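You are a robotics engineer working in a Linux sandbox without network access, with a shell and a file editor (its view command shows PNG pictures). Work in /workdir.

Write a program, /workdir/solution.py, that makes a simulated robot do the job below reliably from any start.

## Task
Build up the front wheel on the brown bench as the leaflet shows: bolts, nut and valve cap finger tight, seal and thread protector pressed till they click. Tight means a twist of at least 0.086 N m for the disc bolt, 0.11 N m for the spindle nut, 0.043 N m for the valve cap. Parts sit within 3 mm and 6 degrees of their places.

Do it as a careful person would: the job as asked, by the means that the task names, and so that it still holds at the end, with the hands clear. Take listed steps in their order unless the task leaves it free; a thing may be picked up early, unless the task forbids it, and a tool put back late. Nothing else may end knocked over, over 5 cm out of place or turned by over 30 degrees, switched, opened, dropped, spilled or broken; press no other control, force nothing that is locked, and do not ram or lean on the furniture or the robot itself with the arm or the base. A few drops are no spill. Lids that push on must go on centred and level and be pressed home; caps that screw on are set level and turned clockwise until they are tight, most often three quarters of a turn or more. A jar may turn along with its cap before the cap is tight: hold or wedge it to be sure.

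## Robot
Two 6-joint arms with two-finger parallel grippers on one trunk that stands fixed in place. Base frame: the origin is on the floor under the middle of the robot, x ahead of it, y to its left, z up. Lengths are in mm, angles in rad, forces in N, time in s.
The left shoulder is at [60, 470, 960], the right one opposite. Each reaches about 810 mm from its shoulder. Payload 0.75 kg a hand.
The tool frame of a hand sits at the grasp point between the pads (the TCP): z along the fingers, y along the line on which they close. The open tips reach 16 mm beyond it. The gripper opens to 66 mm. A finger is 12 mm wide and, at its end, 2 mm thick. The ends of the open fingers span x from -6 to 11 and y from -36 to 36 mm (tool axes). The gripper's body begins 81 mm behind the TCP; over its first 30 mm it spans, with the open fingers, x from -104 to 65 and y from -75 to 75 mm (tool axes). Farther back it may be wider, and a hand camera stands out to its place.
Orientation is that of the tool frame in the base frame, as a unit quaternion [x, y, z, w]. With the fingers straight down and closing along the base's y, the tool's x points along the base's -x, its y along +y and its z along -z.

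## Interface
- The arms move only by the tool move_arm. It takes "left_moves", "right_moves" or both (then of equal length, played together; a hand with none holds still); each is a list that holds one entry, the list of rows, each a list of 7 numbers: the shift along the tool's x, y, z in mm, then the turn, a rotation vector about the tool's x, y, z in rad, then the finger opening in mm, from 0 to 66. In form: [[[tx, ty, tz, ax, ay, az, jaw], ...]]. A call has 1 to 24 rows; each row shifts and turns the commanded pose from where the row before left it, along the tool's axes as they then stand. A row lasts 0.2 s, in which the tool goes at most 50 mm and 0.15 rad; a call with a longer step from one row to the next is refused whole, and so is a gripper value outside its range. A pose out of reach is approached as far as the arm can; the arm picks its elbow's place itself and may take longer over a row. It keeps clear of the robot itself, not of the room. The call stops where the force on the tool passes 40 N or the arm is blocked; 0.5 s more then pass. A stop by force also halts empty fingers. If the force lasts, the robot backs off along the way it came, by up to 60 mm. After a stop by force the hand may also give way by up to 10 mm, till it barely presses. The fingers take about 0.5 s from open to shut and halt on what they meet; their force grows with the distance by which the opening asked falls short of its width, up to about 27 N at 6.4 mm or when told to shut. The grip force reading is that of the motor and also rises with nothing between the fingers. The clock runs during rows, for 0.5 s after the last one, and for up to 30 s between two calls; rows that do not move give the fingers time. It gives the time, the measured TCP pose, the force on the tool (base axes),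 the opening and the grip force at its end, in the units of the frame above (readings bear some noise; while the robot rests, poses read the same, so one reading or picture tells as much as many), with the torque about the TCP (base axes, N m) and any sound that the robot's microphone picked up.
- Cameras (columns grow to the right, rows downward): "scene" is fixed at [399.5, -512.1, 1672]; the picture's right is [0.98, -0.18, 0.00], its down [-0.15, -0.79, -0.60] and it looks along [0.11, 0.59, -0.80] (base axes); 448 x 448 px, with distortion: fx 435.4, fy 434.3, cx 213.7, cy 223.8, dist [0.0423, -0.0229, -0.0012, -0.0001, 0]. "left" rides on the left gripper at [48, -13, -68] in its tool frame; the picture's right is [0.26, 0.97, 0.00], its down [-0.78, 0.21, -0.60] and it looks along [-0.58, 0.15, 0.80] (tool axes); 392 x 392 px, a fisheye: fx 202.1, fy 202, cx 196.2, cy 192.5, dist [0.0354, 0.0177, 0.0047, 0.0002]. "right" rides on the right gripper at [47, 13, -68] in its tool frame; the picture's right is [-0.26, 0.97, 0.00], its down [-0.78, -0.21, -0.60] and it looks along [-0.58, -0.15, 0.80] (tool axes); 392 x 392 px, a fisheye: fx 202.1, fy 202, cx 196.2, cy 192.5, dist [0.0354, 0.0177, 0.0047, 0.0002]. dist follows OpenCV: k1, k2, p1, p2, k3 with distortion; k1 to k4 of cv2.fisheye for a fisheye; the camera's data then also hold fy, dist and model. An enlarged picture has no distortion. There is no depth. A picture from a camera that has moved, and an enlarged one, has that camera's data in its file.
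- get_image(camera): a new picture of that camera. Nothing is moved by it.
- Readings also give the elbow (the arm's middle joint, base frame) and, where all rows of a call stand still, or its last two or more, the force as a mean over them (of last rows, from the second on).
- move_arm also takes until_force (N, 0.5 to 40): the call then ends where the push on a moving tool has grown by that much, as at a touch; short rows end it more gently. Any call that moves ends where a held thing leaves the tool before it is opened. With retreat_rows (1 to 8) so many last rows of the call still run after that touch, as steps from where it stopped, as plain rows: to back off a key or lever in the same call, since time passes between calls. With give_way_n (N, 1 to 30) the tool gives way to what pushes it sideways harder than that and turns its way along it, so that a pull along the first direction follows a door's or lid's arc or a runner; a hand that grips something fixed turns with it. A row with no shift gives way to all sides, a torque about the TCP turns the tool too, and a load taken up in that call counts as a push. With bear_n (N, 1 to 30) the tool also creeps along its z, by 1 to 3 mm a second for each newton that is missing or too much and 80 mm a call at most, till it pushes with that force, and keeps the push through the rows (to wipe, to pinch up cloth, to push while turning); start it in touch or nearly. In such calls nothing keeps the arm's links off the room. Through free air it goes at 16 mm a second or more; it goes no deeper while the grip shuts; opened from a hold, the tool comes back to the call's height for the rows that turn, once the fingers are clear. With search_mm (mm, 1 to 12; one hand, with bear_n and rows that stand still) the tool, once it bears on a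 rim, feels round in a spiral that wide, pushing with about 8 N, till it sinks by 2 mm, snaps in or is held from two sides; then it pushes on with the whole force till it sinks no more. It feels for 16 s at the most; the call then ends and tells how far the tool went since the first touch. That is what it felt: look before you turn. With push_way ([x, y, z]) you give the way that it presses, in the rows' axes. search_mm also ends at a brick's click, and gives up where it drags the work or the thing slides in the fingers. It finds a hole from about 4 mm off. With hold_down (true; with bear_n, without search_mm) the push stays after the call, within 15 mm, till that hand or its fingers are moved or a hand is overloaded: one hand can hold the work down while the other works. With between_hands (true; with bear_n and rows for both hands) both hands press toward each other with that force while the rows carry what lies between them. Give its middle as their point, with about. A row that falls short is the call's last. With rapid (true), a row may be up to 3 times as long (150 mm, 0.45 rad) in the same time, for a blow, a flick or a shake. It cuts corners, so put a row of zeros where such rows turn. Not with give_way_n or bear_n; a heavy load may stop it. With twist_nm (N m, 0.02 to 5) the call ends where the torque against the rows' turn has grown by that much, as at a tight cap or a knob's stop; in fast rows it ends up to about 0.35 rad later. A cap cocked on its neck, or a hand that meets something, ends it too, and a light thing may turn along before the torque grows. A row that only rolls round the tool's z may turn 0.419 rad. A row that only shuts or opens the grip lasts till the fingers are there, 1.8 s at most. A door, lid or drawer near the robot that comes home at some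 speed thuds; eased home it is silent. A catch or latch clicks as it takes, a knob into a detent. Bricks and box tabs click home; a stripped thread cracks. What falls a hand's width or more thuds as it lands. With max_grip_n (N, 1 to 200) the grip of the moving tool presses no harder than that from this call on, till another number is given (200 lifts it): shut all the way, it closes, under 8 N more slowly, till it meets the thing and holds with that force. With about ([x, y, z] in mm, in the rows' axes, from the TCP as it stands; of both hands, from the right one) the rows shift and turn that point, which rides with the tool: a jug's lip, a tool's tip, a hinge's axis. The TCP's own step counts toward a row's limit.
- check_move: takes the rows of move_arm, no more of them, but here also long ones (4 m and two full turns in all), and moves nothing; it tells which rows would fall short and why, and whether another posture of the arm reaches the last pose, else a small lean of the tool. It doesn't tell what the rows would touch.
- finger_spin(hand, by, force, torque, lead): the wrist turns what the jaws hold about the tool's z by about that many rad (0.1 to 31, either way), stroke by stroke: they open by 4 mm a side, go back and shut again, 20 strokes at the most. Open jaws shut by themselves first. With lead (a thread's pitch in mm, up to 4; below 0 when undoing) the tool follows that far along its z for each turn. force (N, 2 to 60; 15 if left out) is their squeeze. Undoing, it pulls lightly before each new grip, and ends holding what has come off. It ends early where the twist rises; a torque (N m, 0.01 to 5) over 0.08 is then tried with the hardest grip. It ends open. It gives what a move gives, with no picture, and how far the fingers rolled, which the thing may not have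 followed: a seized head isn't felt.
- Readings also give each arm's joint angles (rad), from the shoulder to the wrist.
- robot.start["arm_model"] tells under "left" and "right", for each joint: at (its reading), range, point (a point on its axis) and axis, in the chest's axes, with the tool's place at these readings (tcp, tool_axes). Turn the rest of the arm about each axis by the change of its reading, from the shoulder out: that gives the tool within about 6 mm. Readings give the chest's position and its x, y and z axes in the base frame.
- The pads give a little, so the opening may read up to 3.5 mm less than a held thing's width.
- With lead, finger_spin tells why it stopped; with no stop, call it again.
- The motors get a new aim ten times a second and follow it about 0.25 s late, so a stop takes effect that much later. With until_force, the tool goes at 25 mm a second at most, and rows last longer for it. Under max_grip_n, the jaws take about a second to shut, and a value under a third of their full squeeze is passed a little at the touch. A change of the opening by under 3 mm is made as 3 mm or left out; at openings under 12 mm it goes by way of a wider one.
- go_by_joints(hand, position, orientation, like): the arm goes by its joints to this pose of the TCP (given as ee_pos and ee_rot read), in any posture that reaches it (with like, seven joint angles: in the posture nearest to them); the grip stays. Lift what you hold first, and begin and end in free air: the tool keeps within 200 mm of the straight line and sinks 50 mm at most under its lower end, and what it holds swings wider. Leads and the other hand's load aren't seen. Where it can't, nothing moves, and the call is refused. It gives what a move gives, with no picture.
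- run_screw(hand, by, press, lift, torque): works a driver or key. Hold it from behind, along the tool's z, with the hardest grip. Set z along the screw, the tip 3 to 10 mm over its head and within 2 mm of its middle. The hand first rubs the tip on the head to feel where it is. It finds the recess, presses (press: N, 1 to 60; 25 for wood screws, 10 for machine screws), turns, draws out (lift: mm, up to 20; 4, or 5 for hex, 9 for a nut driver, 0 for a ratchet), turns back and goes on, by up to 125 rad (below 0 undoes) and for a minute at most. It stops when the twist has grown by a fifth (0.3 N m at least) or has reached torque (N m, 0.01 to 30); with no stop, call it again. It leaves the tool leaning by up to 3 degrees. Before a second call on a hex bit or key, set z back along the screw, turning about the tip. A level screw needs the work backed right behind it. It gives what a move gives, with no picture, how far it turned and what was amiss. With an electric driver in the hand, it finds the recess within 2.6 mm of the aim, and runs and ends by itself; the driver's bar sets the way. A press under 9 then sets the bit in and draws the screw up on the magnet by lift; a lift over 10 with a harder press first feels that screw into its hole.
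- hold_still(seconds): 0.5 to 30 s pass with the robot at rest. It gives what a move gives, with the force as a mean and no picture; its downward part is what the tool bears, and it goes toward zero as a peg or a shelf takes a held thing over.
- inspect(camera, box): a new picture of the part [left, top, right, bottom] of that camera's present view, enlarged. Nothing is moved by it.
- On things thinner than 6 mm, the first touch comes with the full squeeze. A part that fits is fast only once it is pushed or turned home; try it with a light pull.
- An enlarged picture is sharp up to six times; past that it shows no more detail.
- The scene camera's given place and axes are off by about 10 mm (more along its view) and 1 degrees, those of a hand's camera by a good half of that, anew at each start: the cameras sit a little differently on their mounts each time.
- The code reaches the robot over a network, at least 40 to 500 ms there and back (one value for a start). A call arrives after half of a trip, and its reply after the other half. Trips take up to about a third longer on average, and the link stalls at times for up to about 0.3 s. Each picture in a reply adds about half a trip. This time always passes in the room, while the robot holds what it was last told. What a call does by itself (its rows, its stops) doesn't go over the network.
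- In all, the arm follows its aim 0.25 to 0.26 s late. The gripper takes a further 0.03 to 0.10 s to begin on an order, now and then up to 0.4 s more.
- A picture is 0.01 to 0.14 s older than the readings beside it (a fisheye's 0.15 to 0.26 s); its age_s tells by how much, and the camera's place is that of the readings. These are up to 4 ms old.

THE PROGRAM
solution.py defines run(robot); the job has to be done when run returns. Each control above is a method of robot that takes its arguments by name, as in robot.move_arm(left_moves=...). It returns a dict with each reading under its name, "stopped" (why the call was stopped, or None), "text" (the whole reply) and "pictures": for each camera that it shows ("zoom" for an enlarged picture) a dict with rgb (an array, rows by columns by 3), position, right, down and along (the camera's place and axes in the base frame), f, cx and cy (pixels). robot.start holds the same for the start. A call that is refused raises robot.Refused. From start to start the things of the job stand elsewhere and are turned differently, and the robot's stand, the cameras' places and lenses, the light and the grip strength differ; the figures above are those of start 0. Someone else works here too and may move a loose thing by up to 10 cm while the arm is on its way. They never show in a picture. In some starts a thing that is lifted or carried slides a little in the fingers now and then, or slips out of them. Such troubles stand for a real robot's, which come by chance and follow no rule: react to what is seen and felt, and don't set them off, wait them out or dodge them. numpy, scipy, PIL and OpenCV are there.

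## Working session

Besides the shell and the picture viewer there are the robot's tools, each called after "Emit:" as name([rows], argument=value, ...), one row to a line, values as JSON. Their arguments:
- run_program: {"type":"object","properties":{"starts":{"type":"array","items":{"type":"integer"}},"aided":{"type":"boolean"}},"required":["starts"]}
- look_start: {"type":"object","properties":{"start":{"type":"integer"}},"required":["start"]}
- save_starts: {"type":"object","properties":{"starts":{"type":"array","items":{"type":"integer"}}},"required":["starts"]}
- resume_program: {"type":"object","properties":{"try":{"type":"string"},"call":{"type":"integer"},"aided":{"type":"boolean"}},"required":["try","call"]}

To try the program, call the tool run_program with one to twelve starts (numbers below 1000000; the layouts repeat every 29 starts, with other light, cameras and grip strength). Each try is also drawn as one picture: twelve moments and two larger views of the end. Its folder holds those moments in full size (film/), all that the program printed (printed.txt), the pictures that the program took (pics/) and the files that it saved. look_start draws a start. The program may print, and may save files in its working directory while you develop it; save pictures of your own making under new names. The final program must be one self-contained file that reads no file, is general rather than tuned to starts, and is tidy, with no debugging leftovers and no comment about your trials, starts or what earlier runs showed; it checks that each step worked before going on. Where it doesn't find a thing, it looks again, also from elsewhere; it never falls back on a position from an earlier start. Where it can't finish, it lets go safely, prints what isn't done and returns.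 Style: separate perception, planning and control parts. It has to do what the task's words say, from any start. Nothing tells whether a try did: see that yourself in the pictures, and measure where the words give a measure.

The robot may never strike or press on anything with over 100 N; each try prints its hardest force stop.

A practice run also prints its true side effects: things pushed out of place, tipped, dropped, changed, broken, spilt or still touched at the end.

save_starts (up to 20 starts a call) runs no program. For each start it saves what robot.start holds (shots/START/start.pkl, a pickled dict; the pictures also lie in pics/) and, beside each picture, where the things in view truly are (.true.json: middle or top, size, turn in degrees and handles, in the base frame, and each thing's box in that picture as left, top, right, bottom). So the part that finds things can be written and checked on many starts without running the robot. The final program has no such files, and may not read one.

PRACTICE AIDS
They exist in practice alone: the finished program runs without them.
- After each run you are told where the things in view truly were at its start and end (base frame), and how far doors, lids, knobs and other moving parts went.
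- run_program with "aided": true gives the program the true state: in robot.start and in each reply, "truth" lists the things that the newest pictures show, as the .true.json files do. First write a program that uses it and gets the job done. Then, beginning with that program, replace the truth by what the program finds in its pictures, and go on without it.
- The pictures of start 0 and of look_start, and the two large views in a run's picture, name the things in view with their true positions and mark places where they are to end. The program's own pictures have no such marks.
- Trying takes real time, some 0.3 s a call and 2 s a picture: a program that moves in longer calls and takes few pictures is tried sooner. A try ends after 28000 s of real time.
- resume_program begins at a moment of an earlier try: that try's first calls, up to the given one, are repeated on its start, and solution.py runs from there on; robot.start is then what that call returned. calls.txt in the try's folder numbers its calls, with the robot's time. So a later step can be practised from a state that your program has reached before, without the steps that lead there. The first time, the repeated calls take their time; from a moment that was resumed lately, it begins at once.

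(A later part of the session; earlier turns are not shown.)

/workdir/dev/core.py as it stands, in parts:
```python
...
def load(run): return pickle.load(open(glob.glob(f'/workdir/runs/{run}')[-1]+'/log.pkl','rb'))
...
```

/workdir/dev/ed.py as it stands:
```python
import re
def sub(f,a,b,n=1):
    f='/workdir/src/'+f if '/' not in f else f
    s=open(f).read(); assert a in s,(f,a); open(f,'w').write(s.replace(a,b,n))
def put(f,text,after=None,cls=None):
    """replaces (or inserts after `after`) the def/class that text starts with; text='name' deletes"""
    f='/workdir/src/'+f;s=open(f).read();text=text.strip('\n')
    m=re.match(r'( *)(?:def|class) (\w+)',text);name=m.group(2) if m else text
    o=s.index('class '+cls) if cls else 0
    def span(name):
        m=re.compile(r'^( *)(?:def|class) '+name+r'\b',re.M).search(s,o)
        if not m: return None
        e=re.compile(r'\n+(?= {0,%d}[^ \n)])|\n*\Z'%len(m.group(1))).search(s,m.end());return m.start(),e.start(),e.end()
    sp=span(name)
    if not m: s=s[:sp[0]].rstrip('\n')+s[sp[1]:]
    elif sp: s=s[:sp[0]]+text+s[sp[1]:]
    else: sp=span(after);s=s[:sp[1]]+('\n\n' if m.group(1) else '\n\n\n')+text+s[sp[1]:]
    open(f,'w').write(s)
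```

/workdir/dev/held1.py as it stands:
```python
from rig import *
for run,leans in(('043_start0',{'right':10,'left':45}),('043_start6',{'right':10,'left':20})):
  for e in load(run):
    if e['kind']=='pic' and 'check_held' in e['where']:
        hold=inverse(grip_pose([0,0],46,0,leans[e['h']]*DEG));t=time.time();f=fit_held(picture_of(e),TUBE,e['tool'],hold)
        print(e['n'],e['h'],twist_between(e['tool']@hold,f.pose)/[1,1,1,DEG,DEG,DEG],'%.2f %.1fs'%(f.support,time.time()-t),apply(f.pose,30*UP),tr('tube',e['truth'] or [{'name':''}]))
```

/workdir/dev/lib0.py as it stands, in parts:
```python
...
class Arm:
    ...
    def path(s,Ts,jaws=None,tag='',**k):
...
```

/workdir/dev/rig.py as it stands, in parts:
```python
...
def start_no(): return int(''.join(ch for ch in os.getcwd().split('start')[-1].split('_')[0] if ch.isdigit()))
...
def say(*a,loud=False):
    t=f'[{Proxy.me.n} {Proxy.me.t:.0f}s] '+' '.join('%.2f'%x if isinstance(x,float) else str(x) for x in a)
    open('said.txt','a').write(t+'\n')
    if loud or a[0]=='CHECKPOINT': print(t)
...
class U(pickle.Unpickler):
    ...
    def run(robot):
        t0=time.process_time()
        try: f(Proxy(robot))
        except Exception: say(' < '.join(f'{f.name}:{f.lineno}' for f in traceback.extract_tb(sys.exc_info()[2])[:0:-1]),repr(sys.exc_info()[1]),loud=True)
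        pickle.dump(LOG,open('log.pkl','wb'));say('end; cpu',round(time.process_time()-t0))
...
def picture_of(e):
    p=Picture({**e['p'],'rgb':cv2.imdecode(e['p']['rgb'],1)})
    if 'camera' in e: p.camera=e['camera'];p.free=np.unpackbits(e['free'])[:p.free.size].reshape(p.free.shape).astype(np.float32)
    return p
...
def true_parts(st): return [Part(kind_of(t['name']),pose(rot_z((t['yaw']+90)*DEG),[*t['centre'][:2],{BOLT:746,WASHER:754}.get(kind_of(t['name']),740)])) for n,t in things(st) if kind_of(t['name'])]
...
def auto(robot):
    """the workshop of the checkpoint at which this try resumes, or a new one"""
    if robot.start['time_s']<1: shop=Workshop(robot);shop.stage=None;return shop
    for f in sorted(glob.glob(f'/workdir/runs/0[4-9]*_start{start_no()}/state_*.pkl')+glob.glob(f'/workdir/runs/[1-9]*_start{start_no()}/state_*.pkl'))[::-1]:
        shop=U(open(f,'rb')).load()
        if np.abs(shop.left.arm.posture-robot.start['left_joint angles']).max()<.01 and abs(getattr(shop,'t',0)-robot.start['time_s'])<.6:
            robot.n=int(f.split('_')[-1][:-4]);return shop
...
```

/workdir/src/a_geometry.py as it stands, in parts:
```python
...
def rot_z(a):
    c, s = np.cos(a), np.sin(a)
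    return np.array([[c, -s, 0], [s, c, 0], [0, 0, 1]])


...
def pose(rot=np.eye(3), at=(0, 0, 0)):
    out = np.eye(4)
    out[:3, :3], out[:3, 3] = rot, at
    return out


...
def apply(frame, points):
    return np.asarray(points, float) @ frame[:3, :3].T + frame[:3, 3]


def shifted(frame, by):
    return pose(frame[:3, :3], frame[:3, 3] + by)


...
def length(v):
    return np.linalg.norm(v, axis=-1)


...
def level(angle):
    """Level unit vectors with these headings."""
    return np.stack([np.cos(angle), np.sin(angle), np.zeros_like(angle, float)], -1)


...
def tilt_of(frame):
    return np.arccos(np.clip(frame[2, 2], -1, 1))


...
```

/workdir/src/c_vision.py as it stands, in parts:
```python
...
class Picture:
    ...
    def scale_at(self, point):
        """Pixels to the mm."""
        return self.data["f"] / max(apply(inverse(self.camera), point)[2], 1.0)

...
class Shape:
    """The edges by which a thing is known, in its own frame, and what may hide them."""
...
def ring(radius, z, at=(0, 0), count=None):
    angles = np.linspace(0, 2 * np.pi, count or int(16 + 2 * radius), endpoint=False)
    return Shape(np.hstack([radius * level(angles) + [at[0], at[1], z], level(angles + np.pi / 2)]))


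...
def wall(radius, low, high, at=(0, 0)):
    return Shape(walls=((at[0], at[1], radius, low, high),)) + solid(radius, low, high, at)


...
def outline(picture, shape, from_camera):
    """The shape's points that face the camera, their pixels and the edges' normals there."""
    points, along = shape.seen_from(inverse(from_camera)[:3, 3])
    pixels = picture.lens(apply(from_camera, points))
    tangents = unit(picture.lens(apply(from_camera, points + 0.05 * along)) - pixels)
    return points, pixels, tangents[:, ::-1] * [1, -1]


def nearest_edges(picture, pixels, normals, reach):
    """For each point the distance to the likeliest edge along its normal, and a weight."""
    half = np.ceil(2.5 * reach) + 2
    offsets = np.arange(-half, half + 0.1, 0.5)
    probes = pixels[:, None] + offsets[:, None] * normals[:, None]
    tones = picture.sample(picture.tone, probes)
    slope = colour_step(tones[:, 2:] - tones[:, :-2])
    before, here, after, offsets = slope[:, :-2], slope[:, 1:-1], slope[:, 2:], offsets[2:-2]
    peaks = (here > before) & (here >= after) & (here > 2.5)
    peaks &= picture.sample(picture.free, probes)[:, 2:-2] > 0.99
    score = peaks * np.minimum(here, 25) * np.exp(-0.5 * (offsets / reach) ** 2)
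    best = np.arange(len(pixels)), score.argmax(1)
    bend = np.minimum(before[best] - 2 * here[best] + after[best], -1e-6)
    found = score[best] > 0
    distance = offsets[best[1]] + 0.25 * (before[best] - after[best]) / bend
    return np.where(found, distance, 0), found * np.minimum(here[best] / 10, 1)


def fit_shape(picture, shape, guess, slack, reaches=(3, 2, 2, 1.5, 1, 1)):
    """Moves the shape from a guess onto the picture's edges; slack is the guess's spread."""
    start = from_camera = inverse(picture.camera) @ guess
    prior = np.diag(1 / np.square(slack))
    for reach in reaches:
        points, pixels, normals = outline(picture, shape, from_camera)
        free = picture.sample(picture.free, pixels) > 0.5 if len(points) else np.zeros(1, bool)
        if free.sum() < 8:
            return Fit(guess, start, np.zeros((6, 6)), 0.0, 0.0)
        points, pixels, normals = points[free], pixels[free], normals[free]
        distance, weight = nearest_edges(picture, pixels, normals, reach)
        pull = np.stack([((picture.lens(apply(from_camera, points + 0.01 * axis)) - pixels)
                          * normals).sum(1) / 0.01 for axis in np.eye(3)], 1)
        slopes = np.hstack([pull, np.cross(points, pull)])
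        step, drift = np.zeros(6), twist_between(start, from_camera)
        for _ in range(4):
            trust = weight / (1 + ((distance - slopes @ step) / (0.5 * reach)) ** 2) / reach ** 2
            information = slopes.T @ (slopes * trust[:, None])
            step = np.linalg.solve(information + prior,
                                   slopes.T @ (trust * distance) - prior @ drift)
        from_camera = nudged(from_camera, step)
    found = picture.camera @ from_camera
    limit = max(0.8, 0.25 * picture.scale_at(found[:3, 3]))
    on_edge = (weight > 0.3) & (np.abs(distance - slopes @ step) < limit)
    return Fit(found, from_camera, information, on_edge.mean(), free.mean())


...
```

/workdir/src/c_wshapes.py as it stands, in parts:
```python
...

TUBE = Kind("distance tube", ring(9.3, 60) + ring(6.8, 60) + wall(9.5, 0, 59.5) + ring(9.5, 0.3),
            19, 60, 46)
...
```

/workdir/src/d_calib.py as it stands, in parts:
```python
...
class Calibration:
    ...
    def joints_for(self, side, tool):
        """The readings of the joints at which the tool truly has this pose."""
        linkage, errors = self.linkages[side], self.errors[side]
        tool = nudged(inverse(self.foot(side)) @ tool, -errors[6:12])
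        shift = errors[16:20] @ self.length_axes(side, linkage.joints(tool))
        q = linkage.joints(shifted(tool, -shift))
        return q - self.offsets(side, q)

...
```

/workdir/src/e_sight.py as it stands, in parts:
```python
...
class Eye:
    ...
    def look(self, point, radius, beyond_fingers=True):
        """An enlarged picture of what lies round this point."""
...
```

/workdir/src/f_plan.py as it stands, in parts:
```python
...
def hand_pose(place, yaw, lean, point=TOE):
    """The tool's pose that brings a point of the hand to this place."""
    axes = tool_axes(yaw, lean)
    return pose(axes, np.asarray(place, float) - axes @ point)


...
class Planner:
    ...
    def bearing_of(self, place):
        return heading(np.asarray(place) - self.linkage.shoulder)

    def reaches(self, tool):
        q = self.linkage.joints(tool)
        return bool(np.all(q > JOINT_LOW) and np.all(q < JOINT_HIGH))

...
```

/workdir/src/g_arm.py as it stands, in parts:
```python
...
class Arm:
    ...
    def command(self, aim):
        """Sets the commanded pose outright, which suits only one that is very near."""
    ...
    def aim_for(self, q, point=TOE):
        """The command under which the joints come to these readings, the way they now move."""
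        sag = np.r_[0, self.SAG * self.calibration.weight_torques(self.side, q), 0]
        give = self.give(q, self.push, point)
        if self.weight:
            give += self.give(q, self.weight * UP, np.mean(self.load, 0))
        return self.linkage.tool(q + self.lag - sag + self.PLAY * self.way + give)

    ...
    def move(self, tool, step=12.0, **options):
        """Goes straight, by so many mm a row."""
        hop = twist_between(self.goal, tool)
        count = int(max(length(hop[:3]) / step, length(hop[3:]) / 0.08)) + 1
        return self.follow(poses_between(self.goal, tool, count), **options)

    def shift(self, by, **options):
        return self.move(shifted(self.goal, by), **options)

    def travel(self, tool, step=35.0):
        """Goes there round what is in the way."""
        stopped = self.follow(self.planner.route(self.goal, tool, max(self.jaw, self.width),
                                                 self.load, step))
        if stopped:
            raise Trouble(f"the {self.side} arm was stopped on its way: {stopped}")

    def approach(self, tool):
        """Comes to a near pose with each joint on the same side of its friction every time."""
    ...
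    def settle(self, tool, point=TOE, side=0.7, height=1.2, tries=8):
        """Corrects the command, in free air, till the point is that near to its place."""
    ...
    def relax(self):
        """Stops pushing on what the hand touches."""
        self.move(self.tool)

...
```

View /tmp/m.png

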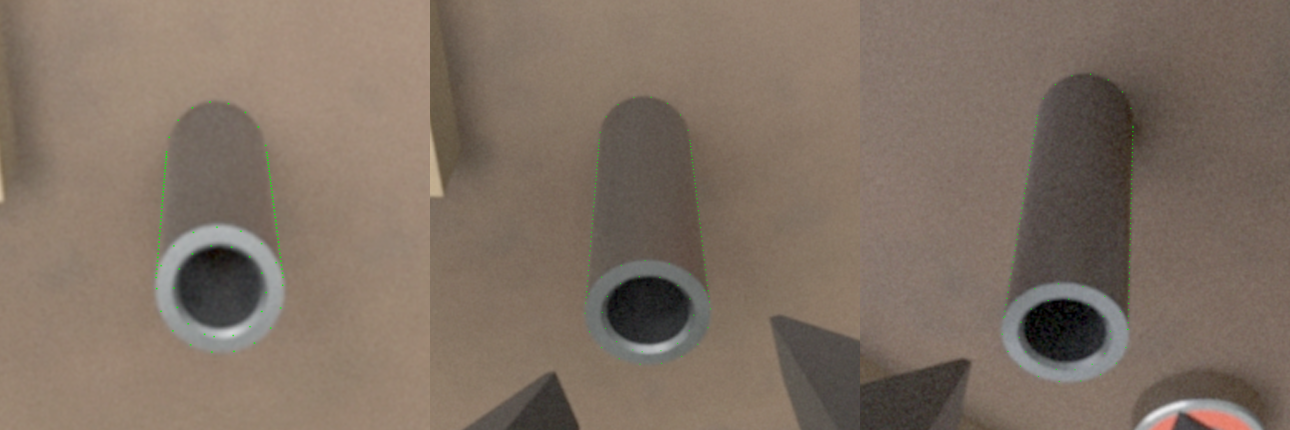

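```bash
cd /workdir/dev && cat > sup1.py <<'EOF'
from rig import *
import collections
R=collections.defaultdict(list);K={len(k.shape.edges):k for k in KIT}
for run in('043_start0','043_start6','040_start2','040_start9'):
    st=int(run.split('start')[1]);tp=true_parts(st)
    for e in load(run):
        if e['kind']!='pic' or 'camera' not in e or 'held' in e['where']: continue
        p=picture_of(e)
        for f in e['fits']:
            k=K.get(len(f[0]));P_=p.camera@f[3];sh=k.shape if k else Shape(f[0].astype(float),*f[1:3])
            g=fit_shape(p,sh,P_,STANDING);ok=any(q.kind is k and length(q.place-P_[:3,3])<14 for q in tp) if k else f[4]>.6
            R[(k.name if k else str(len(f[0])),ok)].append(g.support)
for k in sorted(R): print(k,len(R[k]),np.percentile(R[k],[0,20,50,80,100]))
EOF
python3 sup1.py > /tmp/a.txt; python3 - <<'EOF'
from ed import *
sub('c_vision.py','half = np.ceil(2.5 * reach) + 2','half = np.ceil(2.5 * reach) + 3')
sub('c_vision.py','tones[:, 2:] - tones[:, :-2])','tones[:, 6:] - tones[:, :-6])')
sub('c_vision.py','offsets[2:-2]','offsets[4:-4]');sub('c_vision.py','[:, 2:-2] > 0.99','[:, 4:-4] > 0.99')
sub('c_vision.py','(here > 2.5)','(here > 4.5)');sub('c_vision.py','np.minimum(here, 25)','np.minimum(here, 50)');sub('c_vision.py','here[best] / 10, 1','here[best] / 20, 1')
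EOF
python3 sup1.py > /tmp/b.txt; paste /tmp/a.txt <(sed 's/.*\[/[/' /tmp/b.txt)
```

```text
('160', np.False_) 3 [0.33 0.35 0.38 0.69 0.91]	[0.33 0.35 0.38 0.65 0.83]
('160', np.True_) 79 [0.63 0.79 0.85 0.92 0.97]	[0.63 0.76 0.82 0.87 0.93]
('320', np.True_) 4 [0.96 0.96 0.96 0.96 0.97]	[0.94 0.95 0.95 0.96 0.96]
('97', np.False_) 18 [0.12 0.14 0.19 0.24 0.28]	[0.12 0.12 0.18 0.24 0.27]
('97', np.True_) 16 [0.62 0.78 0.92 0.95 0.97]	[0.66 0.78 0.92 0.96 0.98]
('ball bearing', False) 5 [0.09 0.1  0.1  0.12 0.12]	[0.1  0.11 0.12 0.17 0.17]
('ball bearing', True) 8 [0.81 0.88 0.92 0.94 0.97]	[0.8  0.84 0.9  0.94 0.96]
('disc bolt', False) 1 [0.42 0.42 0.42 0.42 0.42]	[0.4 0.4 0.4 0.4 0.4]
('disc bolt', True) 35 [0.77 0.91 0.94 0.96 0.98]	[0.77 0.87 0.91 0.93 0.96]
('dust seal', False) 1 [0.19 0.19 0.19 0.19 0.19]	[0.2 0.2 0.2 0.2 0.2]
('dust seal', True) 13 [0.37 0.64 0.69 0.76 0.79]	[0.4  0.61 0.68 0.72 0.79]
('short collar', False) 33 [0.09 0.2  0.32 0.39 0.46]	[0.09 0.21 0.32 0.39 0.5 ]
('short collar', True) 11 [0.69 0.71 0.77 0.78 0.84]	[0.72 0.75 0.8  0.81 0.86]
('spindle nut', False) 38 [0.16 0.21 0.34 0.48 0.74]	[0.15 0.21 0.34 0.46 0.73]
('spindle nut', True) 11 [1. 1. 1. 1. 1.]	[1. 1. 1. 1. 1.]
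('thread protector', False) 13 [0.11 0.15 0.87 0.91 1.  ]	[0.11 0.13 0.87 0.92 1.  ]
('thread protector', True) 2 [0.89 0.89 0.9  0.9  0.9 ]	[0.86 0.87 0.89 0.91 0.92]
('valve cap', True) 18 [0.11 0.13 0.82 0.89 1.  ]	[0.11 0.14 0.83 0.89 0.98]
('washer', False) 39 [0.17 0.27 0.36 0.39 0.69]	[0.17 0.24 0.36 0.41 0.69]
('washer', True) 4 [0.99 0.99 1.   1.   1.  ]	[0.99 0.99 1.   1.   1.  ]
```

```bash
cd /workdir/dev && python3 - <<'EOF'
from ed import *
sub('c_vision.py','tones[:, 6:] - tones[:, :-6])','tones[:, 4:] - tones[:, :-4])')
sub('c_vision.py','offsets[4:-4]','offsets[3:-3]');sub('c_vision.py','[:, 4:-4] > 0.99','[:, 3:-3] > 0.99')
sub('c_vision.py','(here > 4.5)','(here > 3.5)');sub('c_vision.py','np.minimum(here, 50)','np.minimum(here, 40)');sub('c_vision.py','here[best] / 20, 1','here[best] / 15, 1')
from rig import *
e=[e for e in load('046_start0') if e['n']==256][0];p=picture_of(e);f=e['fits'][0];g=fit_shape(p,TUBE.shape,p.camera@f[3],STANDING);print(g.support,p.scale_at(g.pose[:3,3]),g.pose[:3,3],tilt_of(g.pose)/DEG)
pts,px,n=outline(p,TUBE.shape,g.from_camera);d,w=nearest_edges(p,px,n,1);np.set_printoptions(precision=1)
print(np.c_[length(pts[:,:2]),pts[:,2],d,w][::5].T)
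EOF
```

```text
0.5408805031446541 2.282776026427449 [ 605.18 -213.43  742.2 ] 0.24453989999796794
[[ 9.3  9.3  9.3  9.3  9.3  9.3  9.3  6.8  6.8  6.8  6.8  6.8  6.8  9.5  9.5  9.5  9.5  9.5  9.5  9.5  9.5  9.5  9.5  9.5  9.5  9.5  9.5  9.5  9.5  9.5  9.5  9.5]
 [60.  60.  60.  60.  60.  60.  60.  60.  60.  60.  60.  60.  60.   0.3  0.3  0.3  0.3  7.4 14.9 22.3 29.8 37.2 44.6 52.1  1.5  8.9 16.4 23.8 31.2 38.7 46.1 53.6]
 [ 0.1 -0.2 -0.6 -0.9 -1.  -0.7 -0.3 -0.7  2.9 -0.2  0.1  0.3  3.   0.  -0.1  0.1  1.3 -0.5 -0.6 -1.8 -1.  -1.1 -0.8 -1.8  0.6  1.8  0.5  2.9  1.8  1.3  0.2  0.6]
 [ 1.   1.   1.   1.   1.   1.   1.   1.   1.   1.   1.   1.   1.   0.9  1.   1.   0.5  0.5  0.5  0.5  0.4  0.4  0.6  1.   0.6  0.4  0.3  0.3  0.5  0.4  0.3  1. ]]
```

```bash
cd /workdir/dev && python3 - <<'EOF'
from ed import *
sub('c_wshapes.py','ring(9.3, 60) + ring(6.8, 60) + wall(9.5, 0, 59.5) + ring(9.5, 0.3)','ring(9.5, 60) + ring(6.8, 60) + wall(9.35, 0, 60) + ring(9.4, 0)')
sub('c_vision.py','max(0.8, 0.25 * picture','max(0.9, 0.3 * picture')
EOF
sed -i "s/'040_start9')/'040_start9','046_start0')/; s/k=K.get(len(f\[0\]))/k=K.get(len(f[0]),TUBE if len(f[0]) in(97,98) else None)/" sup1.py; python3 sup1.py | grep -v "bolt\|bearing\|cap\|prot"; python3 held1.py | cut -c1-60 | sed -n '1,2p;14,20p'
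```

```text
('160', np.False_) 3 [0.36 0.38 0.41 0.69 0.87]
('160', np.True_) 80 [0.67 0.82 0.87 0.92 0.96]
('320', np.True_) 4 [0.97 0.97 0.97 0.98 0.98]
('distance tube', False) 22 [0.12 0.14 0.2  0.28 0.94]
('distance tube', True) 13 [0.7  0.82 0.9  0.95 0.98]
('dust seal', False) 1 [0.21 0.21 0.21 0.21 0.21]
('dust seal', True) 13 [0.43 0.68 0.75 0.79 0.84]
('short collar', False) 33 [0.1  0.24 0.35 0.42 0.51]
('short collar', True) 11 [0.79 0.81 0.85 0.88 0.9 ]
('spindle nut', False) 38 [0.17 0.24 0.38 0.51 0.77]
('spindle nut', True) 11 [1. 1. 1. 1. 1.]
('washer', False) 39 [0.2  0.33 0.37 0.41 0.69]
('washer', True) 4 [1. 1. 1. 1. 1.]
272 right [-1.71  1.34 -0.72  1.12  0.26  0.  ] 0.78 0.8s [4
303 left [ 0.13  0.39  0.15  0.74 -1.13  0.  ] 0.70 0.8s [70
267 right [-1.33  0.56  0.77  1.24  0.11  0.  ] 0.81 0.0s [ 
295 left [-0.39  0.17  0.12  0.17 -0.13  0.  ] 0.79 0.0s [55
313 left [-1.01  0.7  -0.16  0.25  1.17 -0.  ] 0.76 0.0s [55
```

Emit:
resume_program(try="043_start0", call=248, aided=true)

```text
start 0: the program ran to its end; ended at 1001 s after 463 calls; force stops 21, the hardest at 40 N; side effects: none; picture: runs/047_start0/film.png
truly, at the start (base frame, mm): long distance tube middle [605.0, -216.0, 770.0], turned 5.0 degrees; ball bearing middle [557.0, -161.0, 746.0], turned -123.0 degrees; brake disc middle [609.0, 601.0, 758.0], turned -96.0 degrees; short collar middle [415.0, -240.0, 751.0], turned -30.0 degrees; spindle washer middle [407.0, -109.0, 755.0], turned -89.0 degrees; dust seal middle [467.0, -157.0, 744.0], turned 0.0 degrees; disc bolt middle [477.0, -286.0, 758.0], turned -83.0 degrees; disc bolt middle [516.0, -282.0, 758.0], turned -83.0 degrees; disc bolt middle [556.0, -277.0, 758.0], turned -83.0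 degrees; disc bolt middle [596.0, -273.0, 758.0], turned -83.0 degrees; spindle nut middle [413.0, -48.0, 745.0], turned -99.0 degrees; thread protector middle [409.0, 464.0, 748.0], turned -111.0 degrees; valve cap middle [412.0, -11.0, 748.0], turned -55.0 degrees; washer peg middle [407.0, -109.0, 749.0], turned -89.0 degrees; bolt block middle [536.0, -280.0, 750.0], turned -83.0 degrees; red lead middle [479.0, -450.0, 743.0]
truly, at the end (base frame, mm): long distance tube middle [705.0, 180.0, 820.0], turned -23.0 degrees; ball bearing middle [705.0, 180.0, 856.0], turned -112.0 degrees; brake disc middle [609.0, 601.0, 758.0], turned -96.0 degrees; short collar middle [415.0, -240.0, 751.0], turned -30.0 degrees; spindle washer middle [407.0, -109.0, 755.0], turned -89.0 degrees; dust seal middle [467.0, -157.0, 744.0], turned 0.0 degrees; disc bolt middle [477.0, -286.0, 758.0], turned -83.0 degrees; disc bolt middle [516.0, -282.0, 758.0], turned -83.0 degrees; disc bolt middle [556.0, -277.0, 758.0], turned -83.0 degrees; disc bolt middle [596.0, -273.0, 758.0], turned -83.0 degrees; spindle nut middle [413.0, -48.0, 745.0], turned -99.0 degrees; thread protector middle [409.0, 464.0, 748.0], turned -111.0 degrees; valve cap middle [412.0, -11.0, 748.0], turned -55.0 degrees; bench wheel middle [705.0, 180.0, 826.0], turned -90.0 degrees; leaflet middle [946.0, 186.0, 1033.0], turned -89.0 degrees; red lead middle [479.0, -450.0, 743.0]
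tube@401 [711 1001s] fit_bearing:115 < stages:98 < run:6 Trouble("the ball bearing doesn't go home")
```

```bash
cd /workdir; cat runs/$(ls runs | tail -1)/said.txt
```

```text
[252 333s] wheel [-0.14 -0.38  0.  ] 0.04 0.88
[276 372s] hold distance tube 18.00 [ 1.11  0.32  1.01 -0.36 -0.29 -0.  ]
[305 417s] fetched distance tube 44.90
[309 425s] hold distance tube 18.00 [-0.53 -0.33  0.05  0.34  0.43  0.  ]
[326 444s] over [ 0.22 -0.35  3.45]
[329 447s] hold distance tube 18.00 [ 0.32 -0.44  0.22 -0.68 -0.26  0.  ]
[329 447s] in [ 3.07 -2.38  0.25]
[332 451s] hold distance tube 18.00 [-0.48  0.34 -0.24 -0.07  0.39  0.  ]
[345 466s] over [-0.21  0.01  3.61]
[348 469s] hold distance tube 18.00 [-0.4  -0.5   0.4  -0.42  0.27 -0.  ]
[348 469s] in [ 1.63 -2.01  0.26]
[351 474s] hold distance tube 18.00 [ 0.39  0.23 -0.45  0.15  0.06  0.  ]
[364 487s] over [ 0.75 -0.43  3.83]
[367 490s] hold distance tube 17.70 [-1.39  0.3   0.65  0.29  1.59 -0.  ]
[367 490s] in [ 3.02 -1.29 -0.37]
[370 495s] hold distance tube 17.70 [ 0.35  0.1  -0.3   0.21  0.13 -0.  ]
[385 512s] over [0.62 0.77 3.58]
[388 515s] hold distance tube 17.70 [-1.2  -0.06  0.61 -0.1   1.08 -0.  ]
[388 515s] in [ 2.57 -0.41 -0.02]
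[391 520s] hold distance tube 17.70 [ 0.81 -0.03 -0.39 -0.17 -0.4  -0.  ]
[394 524s] over [-0.57  0.31  3.49]
[397 527s] hold distance tube 17.70 [ 0.12  0.01  0.21  0.2  -0.3  -0.  ]
[397 527s] in [-0.8  -0.75 -6.89]
[401 538s] cp tube
[404 541s] wheel [-0.08 -0.61  0.  ] 0.02 0.89
[424 576s] hold ball bearing 36.00 [-1.21  0.18 -0.52  0.06  0.5   0.  ]
[447 617s] fetched ball bearing 45.16
[450 624s] hold ball bearing 35.40 [ 1.31 -0.15 -1.36  0.18  0.05 -0.  ]
[455 630s] over [0.3  0.01 4.57]
[458 633s] hold ball bearing 35.40 [-0.18  0.2   1.63 -0.   -0.03  0.  ]
[458 633s] in [ 0.6  -1.   -5.88]
[461 638s] twist 10 [ -0.02  -0.82 878.11] [-10.1   6.2   8.2] 35.40
[463 640s] hold ball bearing 35.40 [-0.03  0.19  0.12  0.18 -0.76 -0.  ]
[465 644s] twist 10 [ -0.46  -0.08 870.21] [-12.4   2.6   5.3] 35.10
[467 646s] hold ball bearing 35.10 [ 0.76 -0.22  0.18 -0.34 -0.71  0.  ]
[469 650s] twist 10 [  0.15  -0.55 868.42] [-12.3   8.   10.4] 35.10
[471 651s] hold ball bearing 35.10 [-0.06  0.38  0.08 -0.    0.78  0.  ]
[473 655s] twist 10 [  0.15  -0.48 868.53] [-13.3   3.9  13.1] 35.10
[475 656s] hold ball bearing 35.10 [ 0.24 -0.18 -0.31 -0.06 -0.14  0.  ]
[477 660s] twist 12 [  0.29  -0.34 868.07] [-6.3  5.  12.1] 35.10
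[479 662s] hold ball bearing 35.10 [-0.23 -0.17  0.06 -0.12  0.36 -0.  ]
[481 666s] twist 14 [ -0.04  -0.39 868.06] [-12.9   4.5  16.9] 35.10
[483 667s] hold ball bearing 35.10 [ 0.65 -0.26 -0.29  0.34 -0.04  0.  ]
[485 671s] twist 16 [ -0.23  -0.65 868.14] [-6.2  5.8 15.7] 35.10
[487 672s] hold ball bearing 35.10 [ 0.26  0.23 -0.14 -0.11  0.11 -0.  ]
[489 677s] twist 18 [ -0.69   0.95 867.73] [-19.3   5.8  21.2] 35.10
[491 678s] hold ball bearing 35.10 [ 1.93 -0.15 -0.21  0.25 -0.96  0.  ]
[493 682s] twist 18 [ -1.84  -0.04 867.69] [-17.   10.5  20.8] 35.10
[495 683s] hold ball bearing 35.40 [-7.33 -0.14 -2.84  0.68 18.7  -0.23]
[496 685s] >> stages/fit_bearing/twist/move stopped in row 1 (left hand): the force on the tool passed its limit at 40 N (th 
[498 689s] twist 18 [ -5.69   5.79 864.86] [-11.7   2.1  17.1] 35.10
[500 690s] hold ball bearing 35.10 [ 0.02  0.   -0.49 -0.99 -0.11  0.  ]
[501 692s] >> stages/fit_bearing/twist/move stopped in row 1 (left hand): the force on the tool passed its limit at 40 N (th 
[503 696s] twist 18 [ -9.38   0.41 864.4 ] [-20.4  12.1  22.5] 35.10
[505 697s] hold ball bearing 35.10 [ 0.07 -0.06 -0.46 -0.64  0.45  0.  ]
[516 712s] tamp 12 [ -0.16  -0.73 878.81] [-8.8  6.3 12.7]
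[518 716s] tamp 12 [ -1.07  -2.4  874.93] [-11.    1.8  13.3]
[520 719s] tamp 12 [ -1.16  -0.33 874.74] [15.2 -6.1  9.3]
[527 728s] tamp 15 [ -2.52  -0.54 863.89] [-6.6  4.4 12.3]
[529 731s] tamp 15 [  1.35   0.76 863.88] [-12.3   3.4  17.7]
[531 734s] tamp 15 [ -1.55   0.24 864.25] [ 8.5 -3.6 11.7]
[538 743s] tamp 15 [  0.76  -1.48 863.85] [-9.2  5.4 15.5]
[540 746s] tamp 15 [  1.42   0.87 863.6 ] [-10.2   2.8  15.9]
[542 749s] tamp 15 [ -0.46   0.3  864.27] [14.1 -5.4 11.8]
[551 760s] tamp 18 [ -1.49  -2.23 863.85] [-14.5   8.4  19.9]
[553 764s] tamp 18 [ -0.23   0.07 863.84] [-14.7   3.2  20.2]
[555 767s] tamp 18 [ -3.13  -0.05 863.98] [ 5.5 -2.5 14.4]
[566 781s] tamp 21 [ -2.37  -1.4  863.7 ] [-15.8   8.7  23.7]
[568 784s] tamp 21 [ -0.82   0.98 863.78] [-17.9   4.2  23.6]
[570 787s] tamp 21 [ -1.94  -0.47 863.88] [ 7.3 -3.  19.2]
[577 797s] tamp 24 [ -2.62  -2.13 863.43] [-18.6  10.7  25.4]
[579 800s] tamp 24 [ -1.22   0.35 863.35] [-23.3   6.   27.4]
[581 803s] tamp 24 [ -2.05  -1.1  863.85] [18.8 -7.5 22.4]
[588 813s] tamp 27 [ -2.64  -1.42 863.49] [-21.4  13.   28.7]
[590 817s] >> stages/fit_bearing/tamp/twist stopped in row 9 (left hand): the force on the tool passed its limit at 40 N (th 
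[591 818s] tamp 27 [ -1.28   1.13 864.54] [-7.7  2.3 -2.3]
[593 822s] tamp 27 [ -2.5   -1.19 863.55] [19.4 -8.2 26.8]
[600 832s] >> stages/fit_bearing/tamp/twist stopped in row 5 (left hand): the force on the tool passed its limit at 40 N (th 
[601 833s] tamp 30 [ -0.95  -0.85 864.74] [-3.8  2.5 -1.1]
[603 837s] >> stages/fit_bearing/tamp/twist stopped in row 7 (left hand): the force on the tool passed its limit at 40 N (th 
[604 838s] tamp 30 [ -0.5    0.97 864.54] [-4.3  1.  -1.4]
[606 842s] tamp 30 [ -1.56   0.28 863.47] [16.5 -6.8 28.6]
[613 852s] >> stages/fit_bearing/tamp/twist stopped in row 5 (left hand): the force on the tool passed its limit at 40 N (th 
[614 853s] tamp 30 [ -0.69  -1.38 864.64] [-3.9  1.2 -2.2]
[616 857s] >> stages/fit_bearing/tamp/twist stopped in row 8 (left hand): the force on the tool passed its limit at 40 N (th 
[617 858s] tamp 30 [  0.69   0.65 864.43] [-2.3  1.  -1.6]
[619 862s] tamp 30 [ -1.55   0.99 863.31] [18.9 -7.6 27.5]
[626 872s] >> stages/fit_bearing/tamp/twist stopped in row 5 (left hand): the force on the tool passed its limit at 40 N (th 
[627 873s] tamp 30 [ -0.79  -1.49 864.69] [-5.7  3.8 -2.3]
[629 877s] >> stages/fit_bearing/tamp/twist stopped in row 7 (left hand): the force on the tool passed its limit at 40 N (th 
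[630 878s] tamp 30 [  0.08   0.41 864.35] [-5.1  1.8 -0.7]
[632 881s] tamp 30 [ -1.98   0.83 863.34] [20.2 -7.8 30.8]
[639 892s] >> stages/fit_bearing/tamp/twist stopped in row 5 (left hand): the force on the tool passed its limit at 40 N (th 
[640 892s] tamp 30 [ -1.26  -1.3  864.37] [-5.4  2.8 -1.8]
[642 897s] >> stages/fit_bearing/tamp/twist stopped in row 7 (left hand): the force on the tool passed its limit at 40 N (th 
[643 898s] tamp 30 [ -0.64   0.39 864.41] [-6.5  2.2 -1.8]
[645 901s] tamp 30 [ -2.03   0.58 863.46] [19.4 -8.  29.3]
[652 911s] >> stages/fit_bearing/tamp/twist stopped in row 4 (left hand): the force on the tool passed its limit at 40 N (th 
[653 912s] tamp 30 [ -0.38  -2.44 864.48] [-2.   0.7 -1.1]
[655 916s] >> stages/fit_bearing/tamp/twist stopped in row 6 (left hand): the force on the tool passed its limit at 40 N (th 
[656 917s] tamp 30 [ -0.    -0.69 864.36] [-5.2  1.5 -1.6]
[658 920s] tamp 30 [ -2.25  -0.19 863.38] [21.9 -9.3 29.9]
[665 930s] >> stages/fit_bearing/tamp/twist stopped in row 5 (left hand): the force on the tool passed its limit at 40 N (th 
[666 931s] tamp 30 [ -0.65  -0.9  864.7 ] [-5.7  4.1 -1.1]
[668 935s] >> stages/fit_bearing/tamp/twist stopped in row 7 (left hand): the force on the tool passed its limit at 40 N (th 
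[669 936s] tamp 30 [  0.75   0.57 864.62] [11.9 -4.6 -1. ]
[671 940s] tamp 30 [ -1.5    0.04 863.38] [22.6 -9.3 28.4]
[678 950s] >> stages/fit_bearing/tamp/twist stopped in row 5 (left hand): the force on the tool passed its limit at 40 N (th 
[679 951s] tamp 30 [ -0.68  -1.85 864.51] [-1.5  0.7 -1.4]
[681 955s] >> stages/fit_bearing/tamp/twist stopped in row 7 (left hand): the force on the tool passed its limit at 40 N (th 
[682 956s] tamp 30 [ -0.28   0.17 864.53] [-6.3  1.6 -1.8]
[684 959s] tamp 30 [ -1.76  -0.01 863.65] [16.6 -6.3 27.7]
[691 969s] >> stages/fit_bearing/tamp/twist stopped in row 5 (left hand): the force on the tool passed its limit at 40 N (th 
[692 970s] tamp 30 [ -0.95  -1.58 864.33] [-4.   2.8 -1.8]
[694 974s] >> stages/fit_bearing/tamp/twist stopped in row 7 (left hand): the force on the tool passed its limit at 40 N (th 
[695 975s] tamp 30 [  0.38   0.13 864.52] [-4.   1.3 -0.8]
[697 979s] tamp 30 [ -2.47   0.29 863.29] [23.2 -9.1 28. ]
[704 989s] >> stages/fit_bearing/tamp/twist stopped in row 5 (left hand): the force on the tool passed its limit at 40 N (th 
[705 990s] tamp 30 [ -1.    -1.88 864.34] [-2.6  1.6 -1.2]
[707 994s] >> stages/fit_bearing/tamp/twist stopped in row 8 (left hand): the force on the tool passed its limit at 40 N (th 
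[708 995s] tamp 30 [ -0.4    0.45 864.4 ] [-5.   1.6 -1.2]
[710 999s] tamp 30 [ -2.25   1.02 863.3 ] [18.1 -6.8 28.4]
[711 1001s] fit_bearing:115 < stages:98 < run:6 Trouble("the ball bearing doesn't go home")
[711 1001s] end; cpu 27
```

```bash
cd /workdir && cp solution.py dev/main.py && cat > solution.py <<'EOF'
import sys; sys.path.insert(0,'/workdir/dev')
from rig import *
@guarded
def run(robot):
    shop=auto(robot);A=shop.left.arm;hub=shop.room.hub;b=A.planner.bearing_of(hub);A.jaw=16
    for lean in(0,15,30,45,52):
        X=hub-40*level(b);T=hand_pose(X,b,lean*DEG)
        if not A.planner.reaches(shifted(T,20*UP)): continue
        A.travel(shifted(T,20*UP));A.settle(shifted(T,8*UP),side=1,tries=3);out=[]
        for z in(4,2,0,-2,-4): A.move(shifted(T,z*UP),step=1);out.append(A.at()[2]-865)
        shop.left.eye.look(X,25,False)
        for f in(5,10,20): A.move(shifted(T,(A.at()[2]-865)*UP),push=-f*UP);out.append(A.at()[2]-865)
        say(lean,np.array(out));A.relax();A.shift(20*UP)
    T=hand_pose(hub+105*UP,b,(45 if start_no()==0 else 20)*DEG);A.travel(shifted(T,10*UP));R=rot_z(-b)
    for mode in('rows','rows1','joints','appr')*3:
        A.move(shifted(T,10*UP));n=robot.n;A.settle(T,side=.6,height=1.5);out=[robot.n-n,R@(A.at()-apply(T,TOE))]
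        for z in(-4,-8):
            G=shifted(T,z*UP)
            if mode=='rows': A.move(G,step=1.5)
            elif mode=='rows1': A.move(G)
            elif mode=='appr': A.approach(G)
            else: A.goal=G;A.command(A.aim_for(A.calibration.joints_for('left',G)))
            out.append(R@(A.at()-apply(G,TOE)))
        say(mode,*out)
EOF
```

```text
(no output)
```

Emit:
resume_program(try="043_start0", call=248, aided=true)

```text
start 0: the program ran to its end; ended at 479 s after 135 calls; force stops 0; side effects: none; picture: runs/048_start0/film.png
truly, at the start (base frame, mm): long distance tube middle [605.0, -216.0, 770.0], turned 5.0 degrees; ball bearing middle [557.0, -161.0, 746.0], turned -123.0 degrees; brake disc middle [609.0, 601.0, 758.0], turned -96.0 degrees; short collar middle [415.0, -240.0, 751.0], turned -30.0 degrees; spindle washer middle [407.0, -109.0, 755.0], turned -89.0 degrees; dust seal middle [467.0, -157.0, 744.0], turned 0.0 degrees; disc bolt middle [477.0, -286.0, 758.0], turned -83.0 degrees; disc bolt middle [516.0, -282.0, 758.0], turned -83.0 degrees; disc bolt middle [556.0, -277.0, 758.0], turned -83.0 degrees; disc bolt middle [596.0, -273.0, 758.0], turned -83.0 degrees; spindle nut middle [413.0, -48.0, 745.0], turned -99.0 degrees; thread protector middle [409.0, 464.0, 748.0], turned -111.0 degrees; valve cap middle [412.0, -11.0, 748.0], turned -55.0 degrees; washer peg middle [407.0, -109.0, 749.0], turned -89.0 degrees; bolt block middle [536.0, -280.0, 750.0], turned -83.0 degrees; red lead middle [479.0, -450.0, 743.0]
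truly, at the end (base frame, mm): long distance tube middle [605.0, -216.0, 770.0], turned 5.0 degrees; ball bearing middle [557.0, -161.0, 746.0], turned -123.0 degrees; brake disc middle [609.0, 601.0, 758.0], turned -96.0 degrees; spindle washer middle [407.0, -109.0, 755.0], turned -89.0 degrees; dust seal middle [467.0, -157.0, 744.0], turned 0.0 degrees; disc bolt middle [477.0, -286.0, 758.0], turned -83.0 degrees; disc bolt middle [516.0, -282.0, 758.0], turned -83.0 degrees; disc bolt middle [556.0, -277.0, 758.0], turned -83.0 degrees; disc bolt middle [596.0, -273.0, 758.0], turned -83.0 degrees; spindle nut middle [413.0, -48.0, 745.0], turned -99.0 degrees; thread protector middle [409.0, 464.0, 748.0], turned -111.0 degrees; valve cap middle [412.0, -11.0, 748.0], turned -55.0 degrees; bench wheel middle [705.0, 180.0, 826.0], turned -90.0 degrees; bolt block middle [536.0, -280.0, 750.0], turned -83.0 degrees; leaflet middle [946.0, 186.0, 1033.0], turned -89.0 degrees; washer peg middle [407.0, -109.0, 749.0], turned -89.0 degrees
```

Emit:
resume_program(try="043_start6", call=317, aided=true)

```text
start 6: the program ran to its end; ended at 610 s after 153 calls; force stops 0; side effects: none; picture: runs/049_start6/film.png
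truly, at the start (base frame, mm): long distance tube middle [470.0, -223.0, 770.0], turned 148.0 degrees; ball bearing middle [420.0, -159.0, 746.0], turned 71.0 degrees; brake disc middle [352.0, 667.0, 758.0], turned -84.0 degrees; short collar middle [620.0, -208.0, 751.0], turned -56.0 degrees; spindle washer middle [260.0, -59.0, 755.0], turned -85.0 degrees; dust seal middle [405.0, -87.0, 744.0], turned 180.0 degrees; disc bolt middle [255.0, -227.0, 758.0], turned -88.0 degrees; disc bolt middle [295.0, -226.0, 758.0], turned -88.0 degrees; disc bolt middle [335.0, -225.0, 758.0], turned -88.0 degrees; disc bolt middle [375.0, -224.0, 758.0], turned -88.0 degrees; spindle nut middle [355.0, -68.0, 745.0], turned -102.0 degrees; thread protector middle [273.0, 350.0, 748.0], turned -121.0 degrees; valve cap middle [265.0, 175.0, 748.0], turned -121.0 degrees; bolt block middle [315.0, -225.0, 750.0], turned -88.0 degrees; washer peg middle [260.0, -59.0, 749.0], turned -85.0 degrees; red plug middle [426.0, -378.0, 746.0], turned -90.0 degrees
truly, at the end (base frame, mm): long distance tube middle [555.0, 230.0, 820.0], turned -156.0 degrees; ball bearing middle [420.0, -159.0, 746.0], turned 71.0 degrees; brake disc middle [352.0, 667.0, 758.0], turned -84.0 degrees; short collar middle [620.0, -208.0, 751.0], turned -56.0 degrees; spindle washer middle [260.0, -59.0, 755.0], turned -85.0 degrees; dust seal middle [405.0, -87.0, 744.0], turned 180.0 degrees; disc bolt middle [255.0, -227.0, 758.0], turned -88.0 degrees; disc bolt middle [295.0, -226.0, 758.0], turned -88.0 degrees; disc bolt middle [335.0, -225.0, 758.0], turned -88.0 degrees; disc bolt middle [375.0, -224.0, 758.0], turned -88.0 degrees; spindle nut middle [420.0, -20.0, 745.0], turned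 -98.0 degrees; thread protector middle [273.0, 350.0, 748.0], turned -121.0 degrees; valve cap middle [265.0, 175.0, 748.0], turned -121.0 degrees; bench wheel middle [555.0, 230.0, 826.0], turned -90.0 degrees; leaflet middle [794.0, 230.0, 1033.0], turned -90.0 degrees; green lead middle [329.0, -499.0, 743.0]
```

```bash
cd /workdir; for r in $(ls runs | tail -2); do cut -d']' -f2- runs/$r/said.txt; done
```

```text
 30 [2.4  2.39 2.27 2.17 2.08 2.28 2.12 1.81]
 45 [6.24 2.61 2.43 2.36 2.17 2.55 2.69 2.59]
 rows 7 [-0.46  0.15 -0.61] [ 0.11 -0.63 -0.99] [-0.16 -0.9  -1.4 ]
 rows1 5 [0.47 0.17 0.97] [-0.34 -0.63 -2.47] [ 0.03 -0.76  0.13]
 joints 3 [ 0.1  -0.15  0.51] [ 2.21 -1.07  5.86] [ 1.99 -1.22  4.95]
 appr 3 [0.41 0.22 0.55] [-0.09  0.33  0.18] [ 0.35 -0.45  0.57]
 rows 3 [-0.39 -0.43 -0.31] [-0.43 -1.06 -3.82] [-0.55 -1.21 -4.34]
 rows1 3 [ 0.29  0.41 -0.14] [-0.78 -0.83 -8.96] [-0.65 -0.95 -9.86]
 joints 7 [-0.33 -0.2  -0.46] [ 2.36 -0.67  4.3 ] [ 1.93 -0.67  2.77]
 appr 5 [-0.18 -0.1  -0.37] [ 0.03 -0.08  0.04] [-0.16 -0.23 -0.36]
 rows 3 [-0.13 -0.57 -0.44] [-0.58 -1.49 -3.  ] [-0.53 -1.45 -4.5 ]
 rows1 3 [-0.32 -0.06 -0.99] [-0.57 -0.93 -5.18] [-1.15 -1.5  -3.09]
 joints 3 [-0.37 -0.01  0.57] [ 1.87 -0.21  4.63] [ 2.25 -0.64  4.33]
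 appr 7 [-0.45  0.39 -0.13] [-0.74  0.88 -0.45] [-0.5   0.24 -0.15]
 end; cpu 1
 0 [4.52 3.13 0.94 0.84 0.84 0.81 0.66 0.73]
 15 [5.14 2.   1.59 1.39 1.38 1.59 1.56 1.6 ]
 30 [3.71 2.88 2.11 2.22 1.96 2.19 2.19 2.2 ]
 rows 7 [ 0.1   0.04 -0.49] [ 0.5  -0.31 -0.64] [ 0.45 -0.5   0.05]
 rows1 3 [ 0.2  -0.04  0.42] [ 0.37 -0.4  -1.01] [ 0.28 -0.26 -1.  ]
 joints 7 [-0.45  0.06  0.35] [ 2.52 -0.08  3.76] [4.42 0.09 6.81]
 appr 5 [-0.38 -0.07 -0.2 ] [0.46 0.4  0.43] [-0.72  0.23 -0.26]
 rows 7 [-0.13  0.28 -0.19] [-0.65 -0.27 -1.74] [-0.28 -0.35 -0.44]
 rows1 3 [ 0.2  -0.55 -0.49] [ 0.49 -1.22  1.67] [ 0.14 -0.99  2.05]
 joints 5 [-0.27 -0.14 -0.5 ] [ 2.56 -0.18  4.33] [ 4.3  -0.29  6.27]
 appr 3 [ 0.05 -0.09  0.52] [-0.13 -0.71  0.25] [-0.07 -0.06  0.17]
 rows 3 [-0.38 -0.33  0.15] [ 0.7  -1.08  0.37] [ 1.16 -1.15  0.51]
 rows1 5 [-0.55 -0.14 -0.89] [-0.41 -0.49 -0.85] [ 0.35 -0.64  1.28]
 joints 5 [-0.03  0.24 -0.59] [ 3.01 -0.02  3.65] [ 3.68 -0.    6.08]
 appr 9 [-0.13 -0.49 -0.07] [-0.61  0.05  0.25] [-0.2  -0.67  0.15]
 end; cpu 1
```

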